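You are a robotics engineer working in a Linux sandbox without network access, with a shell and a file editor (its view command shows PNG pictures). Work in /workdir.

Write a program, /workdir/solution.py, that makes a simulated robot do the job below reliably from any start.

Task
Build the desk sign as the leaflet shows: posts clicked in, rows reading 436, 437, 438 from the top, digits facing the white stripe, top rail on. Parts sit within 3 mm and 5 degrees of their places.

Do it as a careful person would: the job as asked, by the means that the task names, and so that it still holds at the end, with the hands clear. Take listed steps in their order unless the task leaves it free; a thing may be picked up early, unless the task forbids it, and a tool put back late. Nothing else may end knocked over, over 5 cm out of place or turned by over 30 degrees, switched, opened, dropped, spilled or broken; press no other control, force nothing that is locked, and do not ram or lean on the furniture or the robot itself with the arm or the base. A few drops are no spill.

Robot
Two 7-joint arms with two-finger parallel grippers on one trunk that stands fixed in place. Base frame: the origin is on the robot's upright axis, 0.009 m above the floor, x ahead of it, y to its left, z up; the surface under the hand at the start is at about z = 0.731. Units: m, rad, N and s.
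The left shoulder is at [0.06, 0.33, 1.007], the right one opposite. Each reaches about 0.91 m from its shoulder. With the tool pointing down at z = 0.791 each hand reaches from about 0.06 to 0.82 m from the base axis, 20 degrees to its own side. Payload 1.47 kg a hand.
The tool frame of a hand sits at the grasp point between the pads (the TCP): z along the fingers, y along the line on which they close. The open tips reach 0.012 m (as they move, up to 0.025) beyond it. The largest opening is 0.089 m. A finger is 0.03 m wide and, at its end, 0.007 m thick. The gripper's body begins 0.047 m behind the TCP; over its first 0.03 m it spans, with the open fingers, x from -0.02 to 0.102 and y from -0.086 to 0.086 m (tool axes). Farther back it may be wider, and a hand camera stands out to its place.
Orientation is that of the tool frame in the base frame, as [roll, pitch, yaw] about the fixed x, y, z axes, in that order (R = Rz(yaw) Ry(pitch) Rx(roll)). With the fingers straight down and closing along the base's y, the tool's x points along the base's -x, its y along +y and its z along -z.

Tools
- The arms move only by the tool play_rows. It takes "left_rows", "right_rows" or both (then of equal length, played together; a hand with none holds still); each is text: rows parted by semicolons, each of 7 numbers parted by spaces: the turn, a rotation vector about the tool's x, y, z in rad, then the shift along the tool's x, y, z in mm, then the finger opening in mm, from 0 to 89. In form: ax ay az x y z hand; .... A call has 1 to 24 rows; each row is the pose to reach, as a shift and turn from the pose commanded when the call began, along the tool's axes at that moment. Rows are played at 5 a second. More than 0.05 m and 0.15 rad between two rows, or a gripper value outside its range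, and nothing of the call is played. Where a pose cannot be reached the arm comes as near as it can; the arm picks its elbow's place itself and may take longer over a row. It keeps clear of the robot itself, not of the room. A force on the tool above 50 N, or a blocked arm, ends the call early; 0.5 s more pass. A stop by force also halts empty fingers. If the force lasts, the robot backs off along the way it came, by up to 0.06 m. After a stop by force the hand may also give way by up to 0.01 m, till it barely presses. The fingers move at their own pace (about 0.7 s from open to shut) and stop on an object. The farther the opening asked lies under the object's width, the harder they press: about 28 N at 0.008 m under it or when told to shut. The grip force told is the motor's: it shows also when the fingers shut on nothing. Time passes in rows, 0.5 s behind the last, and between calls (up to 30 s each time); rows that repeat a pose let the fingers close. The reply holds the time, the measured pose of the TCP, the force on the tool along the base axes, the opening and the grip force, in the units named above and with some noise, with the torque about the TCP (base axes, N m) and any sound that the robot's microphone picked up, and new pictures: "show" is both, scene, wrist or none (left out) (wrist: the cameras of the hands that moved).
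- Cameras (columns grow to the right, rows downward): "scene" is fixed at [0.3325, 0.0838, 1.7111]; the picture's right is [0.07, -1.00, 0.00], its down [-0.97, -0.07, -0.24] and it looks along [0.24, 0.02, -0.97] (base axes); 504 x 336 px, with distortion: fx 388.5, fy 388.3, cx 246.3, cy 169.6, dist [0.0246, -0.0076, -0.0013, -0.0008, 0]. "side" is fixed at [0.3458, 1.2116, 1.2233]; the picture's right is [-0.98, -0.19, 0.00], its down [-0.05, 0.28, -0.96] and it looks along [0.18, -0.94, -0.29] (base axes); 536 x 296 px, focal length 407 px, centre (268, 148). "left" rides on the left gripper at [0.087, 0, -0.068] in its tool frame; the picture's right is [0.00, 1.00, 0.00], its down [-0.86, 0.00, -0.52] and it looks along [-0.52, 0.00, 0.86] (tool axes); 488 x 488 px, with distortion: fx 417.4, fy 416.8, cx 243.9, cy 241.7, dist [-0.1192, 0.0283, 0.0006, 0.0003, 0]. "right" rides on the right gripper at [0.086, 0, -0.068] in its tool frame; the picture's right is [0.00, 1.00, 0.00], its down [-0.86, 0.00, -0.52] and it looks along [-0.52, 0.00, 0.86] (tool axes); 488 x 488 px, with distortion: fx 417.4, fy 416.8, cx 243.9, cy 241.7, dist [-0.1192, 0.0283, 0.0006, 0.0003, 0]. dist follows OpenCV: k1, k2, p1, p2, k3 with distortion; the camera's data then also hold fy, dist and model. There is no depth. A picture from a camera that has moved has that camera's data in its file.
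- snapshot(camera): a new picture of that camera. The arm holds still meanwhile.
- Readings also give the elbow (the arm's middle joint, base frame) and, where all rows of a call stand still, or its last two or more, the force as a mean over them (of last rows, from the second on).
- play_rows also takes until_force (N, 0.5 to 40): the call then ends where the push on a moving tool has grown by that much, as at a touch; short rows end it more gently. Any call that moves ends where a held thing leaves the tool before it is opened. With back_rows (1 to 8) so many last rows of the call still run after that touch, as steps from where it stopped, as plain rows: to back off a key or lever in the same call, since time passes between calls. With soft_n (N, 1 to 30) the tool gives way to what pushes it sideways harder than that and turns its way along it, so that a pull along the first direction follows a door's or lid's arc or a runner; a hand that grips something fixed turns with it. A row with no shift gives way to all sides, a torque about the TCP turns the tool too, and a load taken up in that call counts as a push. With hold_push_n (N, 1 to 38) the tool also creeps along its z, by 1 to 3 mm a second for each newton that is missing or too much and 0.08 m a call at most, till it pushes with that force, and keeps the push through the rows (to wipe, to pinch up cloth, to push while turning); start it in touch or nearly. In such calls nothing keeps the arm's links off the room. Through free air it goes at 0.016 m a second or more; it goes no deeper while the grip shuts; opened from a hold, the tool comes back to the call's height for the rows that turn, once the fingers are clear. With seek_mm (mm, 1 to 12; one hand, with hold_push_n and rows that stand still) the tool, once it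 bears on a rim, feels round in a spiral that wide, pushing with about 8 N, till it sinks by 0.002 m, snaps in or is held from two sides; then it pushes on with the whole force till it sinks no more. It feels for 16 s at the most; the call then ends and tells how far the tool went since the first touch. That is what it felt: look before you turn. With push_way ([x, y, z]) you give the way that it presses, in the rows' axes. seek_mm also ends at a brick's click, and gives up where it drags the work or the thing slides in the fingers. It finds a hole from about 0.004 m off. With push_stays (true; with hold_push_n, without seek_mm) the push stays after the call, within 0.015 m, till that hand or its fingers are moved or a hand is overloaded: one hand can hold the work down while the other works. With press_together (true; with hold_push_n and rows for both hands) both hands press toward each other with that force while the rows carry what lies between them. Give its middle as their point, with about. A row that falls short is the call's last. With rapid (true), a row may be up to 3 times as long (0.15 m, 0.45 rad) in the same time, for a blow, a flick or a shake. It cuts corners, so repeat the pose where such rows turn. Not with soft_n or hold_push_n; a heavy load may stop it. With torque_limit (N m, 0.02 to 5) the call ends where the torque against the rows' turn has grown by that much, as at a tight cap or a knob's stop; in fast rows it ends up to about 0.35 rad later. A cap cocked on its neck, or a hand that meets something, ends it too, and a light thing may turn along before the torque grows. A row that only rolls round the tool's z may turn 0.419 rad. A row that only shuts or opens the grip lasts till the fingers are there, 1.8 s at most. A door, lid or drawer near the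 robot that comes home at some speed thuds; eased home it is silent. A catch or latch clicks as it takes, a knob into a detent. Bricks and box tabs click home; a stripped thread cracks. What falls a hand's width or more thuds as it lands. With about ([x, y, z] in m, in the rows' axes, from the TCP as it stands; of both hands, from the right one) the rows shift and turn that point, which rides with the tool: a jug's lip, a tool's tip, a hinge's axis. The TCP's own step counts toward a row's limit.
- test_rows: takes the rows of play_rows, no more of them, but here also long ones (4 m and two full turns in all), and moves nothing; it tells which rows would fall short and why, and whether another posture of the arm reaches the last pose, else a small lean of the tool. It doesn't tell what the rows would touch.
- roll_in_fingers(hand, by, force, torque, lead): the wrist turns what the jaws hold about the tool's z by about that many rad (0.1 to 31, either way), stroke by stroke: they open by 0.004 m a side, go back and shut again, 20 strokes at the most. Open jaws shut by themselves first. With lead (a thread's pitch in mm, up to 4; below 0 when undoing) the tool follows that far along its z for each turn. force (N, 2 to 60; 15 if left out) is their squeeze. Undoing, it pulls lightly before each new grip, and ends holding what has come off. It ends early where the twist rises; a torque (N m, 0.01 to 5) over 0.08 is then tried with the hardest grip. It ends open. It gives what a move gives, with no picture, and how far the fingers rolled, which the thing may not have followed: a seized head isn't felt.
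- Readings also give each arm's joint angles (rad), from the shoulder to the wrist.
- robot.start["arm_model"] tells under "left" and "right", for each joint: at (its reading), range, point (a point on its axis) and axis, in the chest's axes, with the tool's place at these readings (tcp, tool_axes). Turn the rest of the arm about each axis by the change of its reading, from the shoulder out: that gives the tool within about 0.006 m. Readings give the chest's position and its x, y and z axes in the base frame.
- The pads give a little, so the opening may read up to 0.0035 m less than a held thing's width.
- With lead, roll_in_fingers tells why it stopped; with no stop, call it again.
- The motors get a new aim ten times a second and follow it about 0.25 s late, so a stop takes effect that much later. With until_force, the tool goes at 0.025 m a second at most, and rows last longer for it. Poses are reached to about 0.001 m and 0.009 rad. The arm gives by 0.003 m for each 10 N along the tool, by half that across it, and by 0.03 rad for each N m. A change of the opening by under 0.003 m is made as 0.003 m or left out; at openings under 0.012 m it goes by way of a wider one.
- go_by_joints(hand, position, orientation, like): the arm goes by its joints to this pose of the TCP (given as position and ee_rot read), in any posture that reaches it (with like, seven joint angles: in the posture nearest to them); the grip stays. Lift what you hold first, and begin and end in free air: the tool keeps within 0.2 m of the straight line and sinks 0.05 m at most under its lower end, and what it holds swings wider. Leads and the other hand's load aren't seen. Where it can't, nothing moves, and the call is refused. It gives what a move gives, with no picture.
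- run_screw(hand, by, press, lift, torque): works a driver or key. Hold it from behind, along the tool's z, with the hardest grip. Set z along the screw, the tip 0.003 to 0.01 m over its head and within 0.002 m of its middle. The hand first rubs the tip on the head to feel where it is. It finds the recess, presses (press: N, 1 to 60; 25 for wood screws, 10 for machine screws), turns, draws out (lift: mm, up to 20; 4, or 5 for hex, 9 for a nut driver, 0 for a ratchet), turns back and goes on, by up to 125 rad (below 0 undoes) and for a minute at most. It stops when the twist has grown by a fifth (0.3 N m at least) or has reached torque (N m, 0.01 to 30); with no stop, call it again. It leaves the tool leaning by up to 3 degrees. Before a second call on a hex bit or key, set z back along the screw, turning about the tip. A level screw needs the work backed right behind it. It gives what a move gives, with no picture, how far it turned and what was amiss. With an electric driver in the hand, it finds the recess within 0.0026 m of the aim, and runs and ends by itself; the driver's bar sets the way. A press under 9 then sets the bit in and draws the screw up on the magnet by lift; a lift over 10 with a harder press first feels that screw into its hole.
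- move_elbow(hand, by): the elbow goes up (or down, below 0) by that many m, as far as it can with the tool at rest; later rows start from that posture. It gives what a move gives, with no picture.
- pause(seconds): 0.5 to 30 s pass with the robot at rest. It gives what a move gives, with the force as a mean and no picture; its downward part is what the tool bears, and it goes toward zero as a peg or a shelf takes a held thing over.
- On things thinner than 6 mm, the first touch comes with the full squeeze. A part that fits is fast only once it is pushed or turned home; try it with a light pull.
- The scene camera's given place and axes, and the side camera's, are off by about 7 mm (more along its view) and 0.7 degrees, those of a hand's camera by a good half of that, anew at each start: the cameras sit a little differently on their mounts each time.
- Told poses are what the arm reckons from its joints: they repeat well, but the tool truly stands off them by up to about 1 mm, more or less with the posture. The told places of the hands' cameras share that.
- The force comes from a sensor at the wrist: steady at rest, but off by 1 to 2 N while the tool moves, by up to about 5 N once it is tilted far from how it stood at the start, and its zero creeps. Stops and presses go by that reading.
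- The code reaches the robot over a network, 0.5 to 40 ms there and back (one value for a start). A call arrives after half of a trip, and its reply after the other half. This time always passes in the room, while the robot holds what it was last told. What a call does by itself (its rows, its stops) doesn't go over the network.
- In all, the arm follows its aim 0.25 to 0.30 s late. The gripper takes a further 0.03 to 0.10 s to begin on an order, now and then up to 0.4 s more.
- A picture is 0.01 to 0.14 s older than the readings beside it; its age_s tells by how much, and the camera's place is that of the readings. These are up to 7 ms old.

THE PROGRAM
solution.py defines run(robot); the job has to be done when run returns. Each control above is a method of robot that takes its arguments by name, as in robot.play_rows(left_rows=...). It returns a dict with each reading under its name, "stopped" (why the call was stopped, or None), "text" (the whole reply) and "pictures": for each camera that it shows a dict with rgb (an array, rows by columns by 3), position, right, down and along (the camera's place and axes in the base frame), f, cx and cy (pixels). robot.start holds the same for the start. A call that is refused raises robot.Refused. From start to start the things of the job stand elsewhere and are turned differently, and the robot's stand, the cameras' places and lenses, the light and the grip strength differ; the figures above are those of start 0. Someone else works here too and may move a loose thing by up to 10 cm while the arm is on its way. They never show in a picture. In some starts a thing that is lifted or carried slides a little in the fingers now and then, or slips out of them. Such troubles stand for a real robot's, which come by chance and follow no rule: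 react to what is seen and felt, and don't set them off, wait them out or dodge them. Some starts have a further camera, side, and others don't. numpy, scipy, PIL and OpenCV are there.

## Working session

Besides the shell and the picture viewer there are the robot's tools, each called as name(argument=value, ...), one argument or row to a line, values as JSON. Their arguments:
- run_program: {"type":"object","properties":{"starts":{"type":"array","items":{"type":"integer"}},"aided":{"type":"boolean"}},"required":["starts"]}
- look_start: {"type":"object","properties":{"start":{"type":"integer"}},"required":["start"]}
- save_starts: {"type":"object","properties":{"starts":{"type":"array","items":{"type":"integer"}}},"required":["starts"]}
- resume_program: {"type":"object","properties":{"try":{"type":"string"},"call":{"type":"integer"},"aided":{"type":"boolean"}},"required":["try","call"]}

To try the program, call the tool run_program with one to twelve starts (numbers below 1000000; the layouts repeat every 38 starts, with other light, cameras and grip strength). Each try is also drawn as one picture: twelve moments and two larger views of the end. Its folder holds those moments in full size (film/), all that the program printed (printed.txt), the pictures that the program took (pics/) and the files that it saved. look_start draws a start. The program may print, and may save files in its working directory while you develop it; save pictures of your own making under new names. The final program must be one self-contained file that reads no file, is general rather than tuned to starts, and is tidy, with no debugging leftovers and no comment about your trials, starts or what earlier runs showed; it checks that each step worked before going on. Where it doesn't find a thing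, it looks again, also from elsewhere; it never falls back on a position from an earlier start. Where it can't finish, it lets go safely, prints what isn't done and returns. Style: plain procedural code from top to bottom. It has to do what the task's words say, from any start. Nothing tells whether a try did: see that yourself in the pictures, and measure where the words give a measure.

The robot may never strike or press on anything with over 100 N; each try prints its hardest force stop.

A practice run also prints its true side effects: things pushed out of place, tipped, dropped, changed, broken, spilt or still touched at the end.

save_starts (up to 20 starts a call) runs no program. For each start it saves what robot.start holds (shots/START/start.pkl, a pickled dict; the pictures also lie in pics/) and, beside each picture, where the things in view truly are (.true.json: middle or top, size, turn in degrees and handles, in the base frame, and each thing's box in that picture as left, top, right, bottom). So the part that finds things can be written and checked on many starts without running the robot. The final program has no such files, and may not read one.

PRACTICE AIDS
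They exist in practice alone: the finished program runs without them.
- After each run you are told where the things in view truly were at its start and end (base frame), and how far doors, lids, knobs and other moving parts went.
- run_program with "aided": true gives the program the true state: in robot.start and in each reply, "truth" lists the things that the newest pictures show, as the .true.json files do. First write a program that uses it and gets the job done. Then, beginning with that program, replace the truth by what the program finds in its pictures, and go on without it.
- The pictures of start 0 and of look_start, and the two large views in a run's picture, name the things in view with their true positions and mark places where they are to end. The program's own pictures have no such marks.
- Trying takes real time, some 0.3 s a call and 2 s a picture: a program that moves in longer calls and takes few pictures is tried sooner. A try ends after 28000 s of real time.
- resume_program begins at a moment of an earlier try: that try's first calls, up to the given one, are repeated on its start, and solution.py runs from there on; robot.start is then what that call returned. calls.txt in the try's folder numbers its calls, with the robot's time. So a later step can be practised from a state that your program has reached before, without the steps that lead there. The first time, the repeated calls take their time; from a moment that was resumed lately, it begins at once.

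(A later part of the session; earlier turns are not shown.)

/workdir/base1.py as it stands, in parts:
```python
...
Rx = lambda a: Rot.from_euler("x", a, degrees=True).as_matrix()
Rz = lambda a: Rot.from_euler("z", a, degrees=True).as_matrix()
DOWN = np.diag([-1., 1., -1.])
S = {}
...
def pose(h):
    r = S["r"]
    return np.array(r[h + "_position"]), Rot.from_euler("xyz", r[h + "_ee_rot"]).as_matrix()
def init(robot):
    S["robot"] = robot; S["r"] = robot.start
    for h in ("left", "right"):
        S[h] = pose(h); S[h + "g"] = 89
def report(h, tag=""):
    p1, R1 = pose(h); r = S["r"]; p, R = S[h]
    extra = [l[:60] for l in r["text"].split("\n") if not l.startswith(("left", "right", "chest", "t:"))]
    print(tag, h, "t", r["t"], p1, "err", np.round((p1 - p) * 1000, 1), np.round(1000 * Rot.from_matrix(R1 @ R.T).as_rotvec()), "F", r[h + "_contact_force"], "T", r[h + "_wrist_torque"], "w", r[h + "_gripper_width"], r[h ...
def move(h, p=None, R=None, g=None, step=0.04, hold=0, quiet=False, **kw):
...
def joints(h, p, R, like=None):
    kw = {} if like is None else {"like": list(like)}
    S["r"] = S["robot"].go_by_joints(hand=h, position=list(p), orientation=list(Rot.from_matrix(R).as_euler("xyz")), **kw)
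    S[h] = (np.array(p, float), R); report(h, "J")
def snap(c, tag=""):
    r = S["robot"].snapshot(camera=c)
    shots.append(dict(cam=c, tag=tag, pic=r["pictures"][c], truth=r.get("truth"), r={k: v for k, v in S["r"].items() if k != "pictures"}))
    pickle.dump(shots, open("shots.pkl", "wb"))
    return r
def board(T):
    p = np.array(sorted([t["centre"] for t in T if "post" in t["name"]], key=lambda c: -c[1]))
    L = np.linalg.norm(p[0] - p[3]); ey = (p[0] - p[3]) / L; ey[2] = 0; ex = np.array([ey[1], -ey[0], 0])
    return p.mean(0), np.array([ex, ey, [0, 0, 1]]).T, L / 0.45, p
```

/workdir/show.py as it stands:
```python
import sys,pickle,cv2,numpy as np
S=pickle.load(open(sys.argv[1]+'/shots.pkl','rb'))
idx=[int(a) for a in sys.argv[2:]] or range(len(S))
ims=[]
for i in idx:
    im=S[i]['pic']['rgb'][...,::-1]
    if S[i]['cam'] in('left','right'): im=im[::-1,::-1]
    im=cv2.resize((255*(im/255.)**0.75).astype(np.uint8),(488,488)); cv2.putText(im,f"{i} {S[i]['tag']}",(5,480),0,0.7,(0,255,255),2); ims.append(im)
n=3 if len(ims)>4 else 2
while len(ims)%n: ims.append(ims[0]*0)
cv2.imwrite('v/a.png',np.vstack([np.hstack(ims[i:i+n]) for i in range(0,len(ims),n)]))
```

```bash
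cd /workdir; sed -i 's/"chest", "t:"/"chest", "t:", "stops so"/' base1.py; head -62 runs/009_start38/printed.txt | sed "s/'stops so far[^']*',\?//" | cut -c1-220; python3 show.py runs/009_start38 1 2 3 6 7 8 12 13 14
```

```text
 left t 149.5 [0.6639 0.1712 0.9111] err [0.4 0.1 3.6] [2. 2. 2.] F [-0.2, -0.7, 0.9] T [0.13, -0.02, -0.01] w 0.0 22.5 ['stopped in row 6 (left hand): the force on the tool changed ']
touch at [ 0.0004  0.0001 -0.0014]
    [ 0.0009 -0.0004 -0.0014] [-0.2, -0.7, 4.3] False
    [ 0.0011 -0.0003 -0.0016] [0.1, -0.7, 8.2] False
    [ 0.0021 -0.0007 -0.0018] [0.6, -0.8, 12.4] False
    [ 0.002  -0.0017 -0.002 ] [0.2, -0.8, 16.0] False
    [ 0.0028 -0.002  -0.0019] [0.3, -0.8, 18.6] False
    [ 0.0032 -0.0025 -0.0021] [0.6, -0.9, 21.8] False
    [ 0.0021 -0.0008 -0.0029] [-6.1, 3.1, 27.8] True
 left t 156.0 [0.6629 0.1714 0.9432] err [-0.6  0.3  0.7] [2. 2. 2.] F [0.2, -0.4, 0.1] T [0.08, 0.02, -0.01] w 0.0 22.8 []
 left t 159.9 [0.6565 0.1237 0.9111] err [-0.3  0.2  4. ] [2. 1. 1.] F [0.1, -0.3, 1.0] T [0.07, 0.03, 0.01] w 0.0 22.8 ['stopped in row 6 (left hand): the force on the tool changed ']
touch at [-0.0003  0.0002 -0.001 ]
    [ 0.0002 -0.0003 -0.0013] [0.1, -0.4, 4.5] False
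    [ 0.0011 -0.0015 -0.0014] [0.3, -0.5, 8.6] False
    [ 0.0009 -0.0015 -0.0015] [0.1, -0.5, 12.2] False
    [ 0.0019 -0.0025 -0.0017] [0.0, -0.6, 15.5] False
    [ 0.0015 -0.0026 -0.0018] [0.0, -0.6, 17.8] False
    [ 0.0021 -0.0033 -0.0022] [0.3, -1.3, 21.6] False
    [ 0.0027 -0.0039 -0.0024] [0.4, -1.5, 25.5] False
    [ 0.0018 -0.0008 -0.0027] [-7.1, 5.5, 32.1] True
 left t 167.2 [0.6573 0.1241 0.942 ] err [ 0.5  0.6 -0.1] [ 2. -1.  1.] F [0.3, -0.8, 0.5] T [0.12, 0.07, 0.02] w 0.0 22.5 []
 left t 171.1 [0.6509 0.0757 0.9105] err [ 0.6 -0.1  4.5] [ 5. -0.  2.] F [0.1, -0.7, 1.1] T [0.1, 0.05, 0.04] w 0.0 23.1 ['stopped in row 6 (left hand): the force on the tool changed ']
touch at [ 0.0006 -0.0001 -0.0005]
    [ 0.0011 -0.0009 -0.0011] [-0.1, -0.7, 4.5] False
    [ 0.0009 -0.0014 -0.0015] [0.0, -0.9, 8.1] False
    [ 0.0011 -0.0017 -0.0013] [0.0, -1.0, 10.7] False
    [ 0.0017 -0.0023 -0.0015] [0.2, -1.0, 14.5] False
    [ 0.002  -0.0035 -0.0017] [0.1, -0.7, 17.7] False
    [ 0.003  -0.0039 -0.0022] [0.2, -1.3, 21.1] False
    [ 0.003  -0.0043 -0.0026] [0.2, -1.5, 23.4] False
    [ 0.0029 -0.0004 -0.0027] [-6.2, 7.0, 31.4] True
 left t 178.4 [0.6509 0.0766 0.9414] err [0.6 0.8 0.4] [ 1. -0.  2.] F [0.2, -0.5, 0.6] T [0.07, 0.05, 0.02] w 0.0 22.6 []
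 left t 182.3 [0.6442 0.0279 0.9053] err [ 0.2 -0.2  1.1] [ 3. -4.  3.] F [-0.2, -0.7, 2.7] T [0.08, 0.04, 0.06] w 0.0 22.3 []
touch at [ 0.0002 -0.0002 -0.0039]
    [ 0.0001 -0.0008 -0.0048] [-1.1, -0.5, 5.9] False
    [-0.0002 -0.0012 -0.0051] [-1.7, -0.4, 9.1] False
    [-0.0002 -0.0017 -0.0053] [-3.1, 0.3, 12.9] False
    [-0.0001 -0.0029 -0.0054] [-4.1, 0.4, 16.7] False
    [ 0.0002 -0.0039 -0.0056] [-4.8, 0.8, 20.7] False
    [-0.     -0.0046 -0.0057] [-5.3, 0.4, 23.0] False
    [ 0.0007 -0.005  -0.0056] [-5.5, 1.0, 26.7] False
    [ 0.0002 -0.0061 -0.006 ] [-5.6, 1.1, 30.4] False
    [-0.0018 -0.0051 -0.0133] [-2.4, -0.8, 2.2] False
    [-0.0008 -0.0056 -0.0129] [-2.8, 0.3, 5.7] False
    [-0.     -0.0057 -0.013 ] [-3.1, 0.5, 9.0] False
    [ 0.0005 -0.0062 -0.0131] [-3.4, 1.2, 12.7] False
    [ 0.0003 -0.0071 -0.0138] [-3.6, 0.9, 15.6] False
    [ 0.0003 -0.008  -0.0145] [-3.7, 1.1, 18.3] False
 left t 194.9 [0.6414 0.0242 0.9581] err [-2.6 -3.9 18.9] [ -9. -35.  -1.] F [0.1, -0.2, 0.8] T [0.03, 0.07, 0.03] w 0.0 22.7 []
[([0.664, 0.171, 0.817], -93.0, 0), ([0.661, 0.123, 0.817], -93.0, 0), ([0.659, 0.075, 0.817], -93.0, 0), ([0.657, 0.027, 0.818], -92.0, 0)]
 left t 200.3 [0.6074 0.2377 0.7944] err [-0.3 -0.5  0.1] [ 2.  2. -3.] F [0.3, -0.7, 0.4] T [0.12, 0.06, 0.03] w 0.0473 0.0 []
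 left t 202.3 [0.6075 0.2376 0.7949] err [-0.2 -0.6  0.6] [ 3. -0. -3.] F [0.1, -0.6, 2.8] T [0.18, 0.03, 0.03] w 0.0422 27.7 []
 left t 207.8 [0.6559 0.1482 0.9437] err [-0.2  0.7 -0.4] [ 3. -0. -3.] F [-0.1, -0.6, 0.4] T [0.09, 0.01, 0.02] w 0.0422 27.8 []
 left t 211.2 [0.6563 0.1474 0.9156] err [ 0.2 -0.1 -1.5] [ 2.  4. -3.] F [-1.3, -2.0, -0.1] T [0.06, 0.11, 0.05] w 0.0422 27.5 []
 left t 213.4 [0.6567 0.1465 0.9167] err [ 0.6 -1.  -0.4] [ 2.  4. -3.] F [0.1, -0.7, 0.2] T [0.11, 0.02, 0.04] w 0.052 0.2 []
[([0.547, 0.296, 0.76], -93.0, 0), ([0.663, 0.147, 0.781], -93.0, 0), ([0.596, -0.145, 0.76], -93.0, 0)]
J right t 216.8 [0.5242 0.0568 0.982 ] err [ 0.6 -1.1 -0.4] [ 2. -0. -1.] F [0.1, 0.5, -0.3] T [-0.06, 0.01, -0.02] w 0.0887 0.1 []
 left t 225.0 [0.5444 0.2515 0.7923] err [-0.1 -0.3 -0.5] [-2.  3. -2.] F [-0.3, 0.0, 0.4] T [0.07, -0.02, 0.02] w 0.0252 0.1 []
 left t 226.2 [0.5443 0.2516 0.7923] err [-0.2 -0.2 -0.5] [-2.  3. -2.] F [-0.3, -0.1, 0.4] T [0.08, -0.02, 0.02] w 0.0054 26.8 []
 left t 230.6 [0.6611 0.1101 0.9416] err [ 0.6  0.2 -0.9] [-2.  3. -0.] F [-0.5, 0.1, 0.2] T [0.05, -0.04, 0.05] w 0.0054 27.0 []
 left t 234.0 [0.6615 0.1088 0.8977] err [ 1.  -1.1  6.2] [ 0.  1. -1.] F [-0.3, -0.3, 0.5] T [0.12, -0.05, 0.02] w 0.0054 26.9 [ 'stopped in row 13 (left hand): the force on the tool changed']
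 left t 235.4 [0.661  0.1089 0.898 ] err [-0.5  0.1  0.3] [-2.  0. -0.] F [-0.5, -1.8, 1.3] T [0.01, 0.01, 0.03] w 0.0139 0.1 []
```

View /workdir/v/a.png

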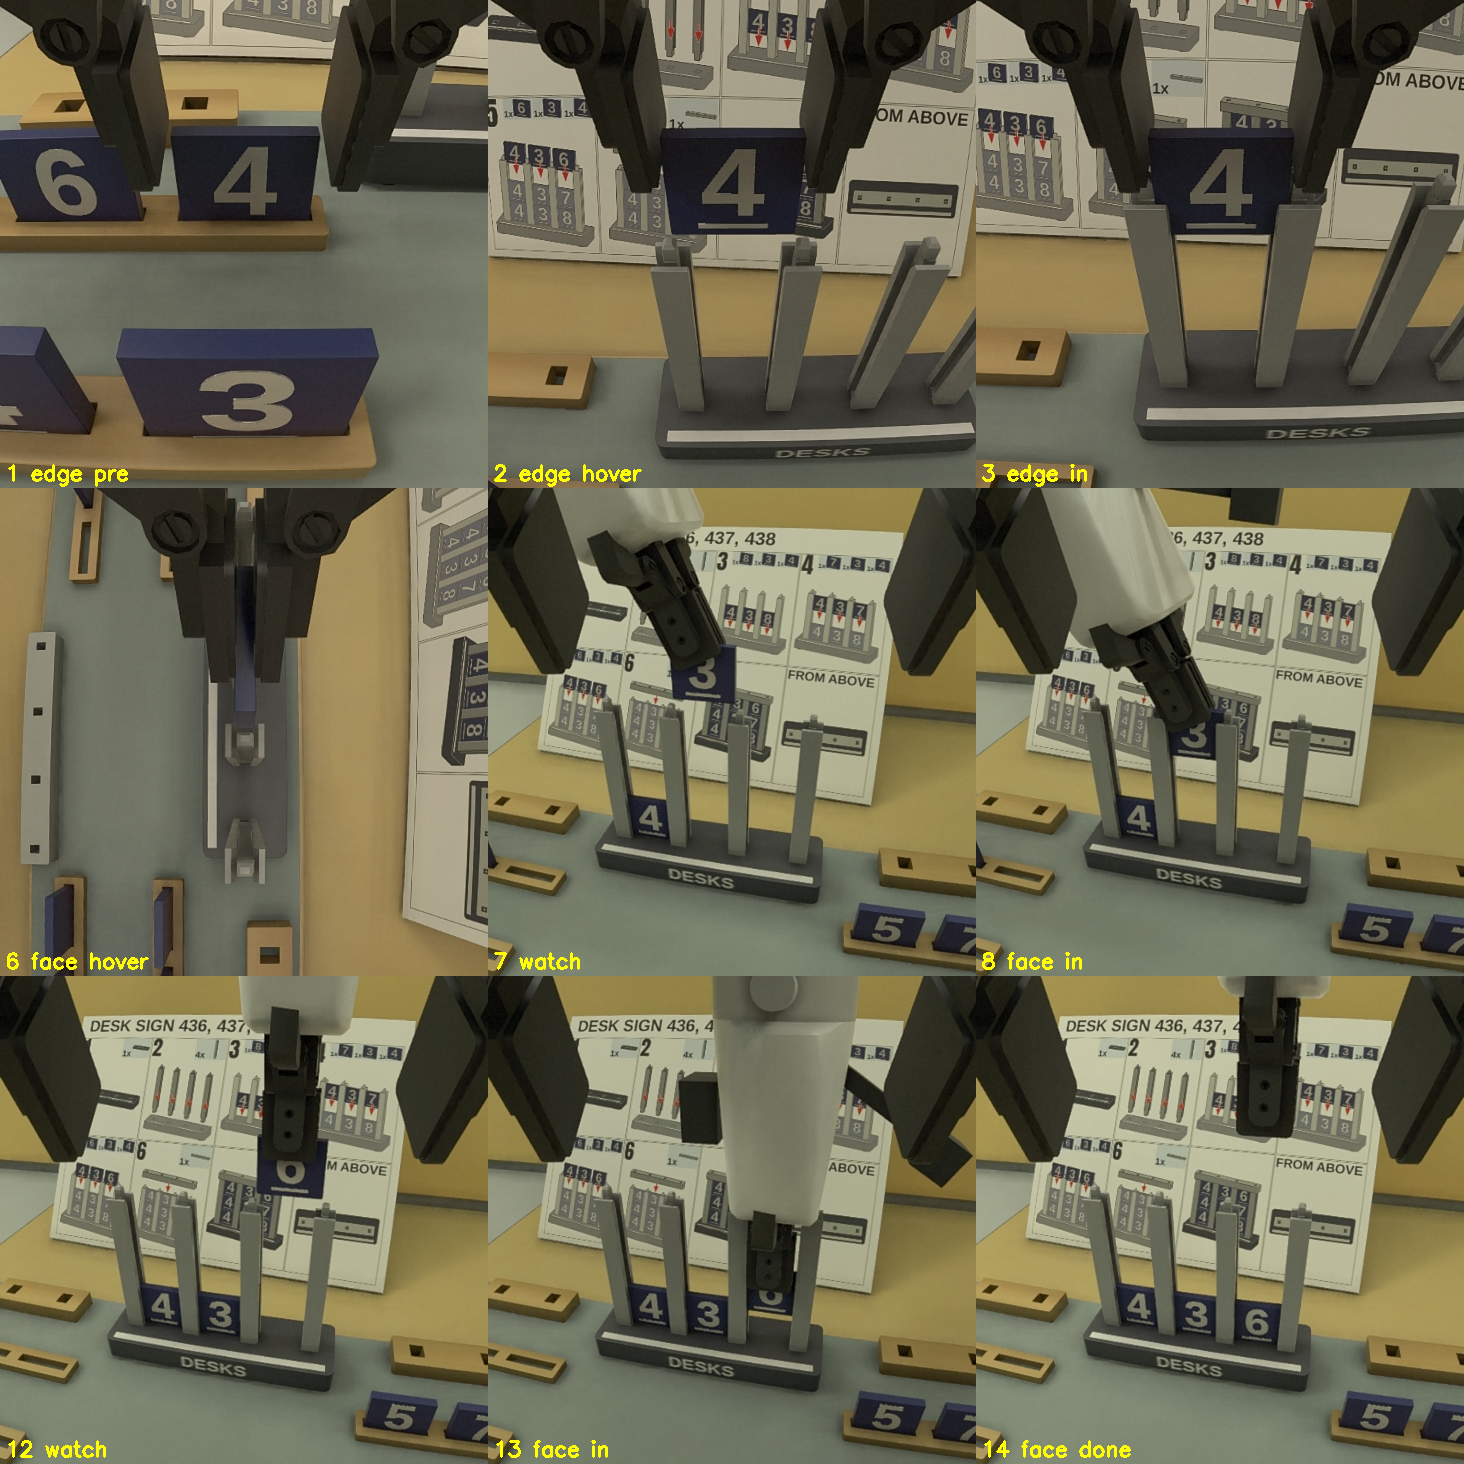

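```bash
cd /workdir; ls -ld --time-style=full-iso runs/*/ runs/*/solution.py | cut -c30-; cat base1.py > solution.py; cat >> solution.py <<'E'
def run(robot):
    init(robot)
    T = robot.start["truth"]
    o, B, s, posts = board(T)
    foot = o + B @ np.array([-0.018, 0, -0.0502]) * s
    at = lambda x, y, z: foot + B @ np.array([x, y, z]) * s
    joints("right", [0.35, -0.35, 1.08], Rz(-60) @ DOWN, like=[0, -0.4, 0, 2, 0, 1.4, -2])
    h = "left"
    joints(h, at(-0.1, 0.2, 0.25), Rz(60) @ DOWN, like=[0, 0, 0, 2, 0, 1.4, -2])
    slots = [(-0.128, 0.142), (-0.128, 0.2), (-0.128, 0.258), (-0.055, 0.142), (-0.055, 0.2), (-0.055, 0.258)]
    gone = set(); out = []
    def rel(r, near):
        p, R = pose(h)
        ts = [t for t in r["truth"] if "tile" in t["name"]]
        t = min(ts, key=lambda t: np.linalg.norm(t["centre"] - near))
        return np.round(1000 * R.T @ (t["centre"] - p), 1), t["tilt"], t["yaw"]
    for n in range(13):
        free = [k for k in range(6) if k not in gone]
        k = free[n % len(free)]
        R = B @ Rx(-15) @ Rz(90) @ DOWN
        top = at(*slots[k], 0.018)
        off = np.array([0, 0, -0.018]) - 0.025 * R[:, 2]
        move(h, top + off + [0, 0, 0.17], R, g=22, quiet=True)
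        move(h, top + off + [0, 0, 0.03], R, quiet=True)
        move(h, top + off, R, step=0.005, quiet=True)
        move(h, g=0, quiet=True); pick = pose(h); t0 = S["r"]["t"]
        a = np.round(1000 * pick[1].T @ (at(*slots[k], -0.002) - pick[0]), 1)
        lost = False
        for tgt, st in ((top + off + [0, 0, 0.17], 0.04), (at(0, 0.03, 0.18) + off, 0.04), (at(0, 0.03, 0.172) + off, 0.002), (None, 0), (top + off + [0, 0, 0.17], 0.04), (top + off + [0, 0, 0.02], 0.04)):
            if tgt is None:
                b = rel(snap(h), at(0, 0.03, 0.15))
                if np.linalg.norm(b[0] - a) > 2.2 or b[1] > 1: print("SLID", n, "from", a, "to", b)
                continue
            r = move(h, tgt, R, step=st, quiet=True)
            if r["stopped"]:
                lost = True; break
        if not lost:
            b = rel(snap(h), top)
            if np.linalg.norm(b[0] - a) > 2.2 or b[1] > 1: print("SLID2", n, "from", a, "to", b); gone.add(k)
            move(h, top + off + [0, 0, 0.003], R, step=0.003, quiet=True, until_force=4)
        else:
            print("LOST", n, "after", round(S["r"]["t"] - t0, 1)); gone.add(k)
        move(h, g=22, quiet=True)
        move(h, S[h][0] + [0, 0, 0.1], quiet=True)
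        if len(gone) == 6: break
E
sed -i 's/^    pickle.dump(shots.*//' solution.py
```

```text
 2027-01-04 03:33:05.432093689 +0000 runs/003_start0/
 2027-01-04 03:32:43.121884350 +0000 runs/003_start0/solution.py
 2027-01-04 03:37:24.688103164 +0000 runs/004_start38/
 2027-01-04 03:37:04.181772220 +0000 runs/004_start38/solution.py
 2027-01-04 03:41:04.608111202 +0000 runs/005_start0/
 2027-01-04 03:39:56.858050048 +0000 runs/005_start0/solution.py
 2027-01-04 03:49:58.216130705 +0000 runs/006_start38/
 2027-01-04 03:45:12.371771142 +0000 runs/006_start38/solution.py
 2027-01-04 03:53:02.720137449 +0000 runs/007_start38/
 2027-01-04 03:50:49.853249736 +0000 runs/007_start38/solution.py
 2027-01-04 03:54:57.000141625 +0000 runs/008_start38/
 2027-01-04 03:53:31.718135628 +0000 runs/008_start38/solution.py
 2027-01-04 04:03:28.760160330 +0000 runs/009_start38/
 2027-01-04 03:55:45.246109869 +0000 runs/009_start38/solution.py
```

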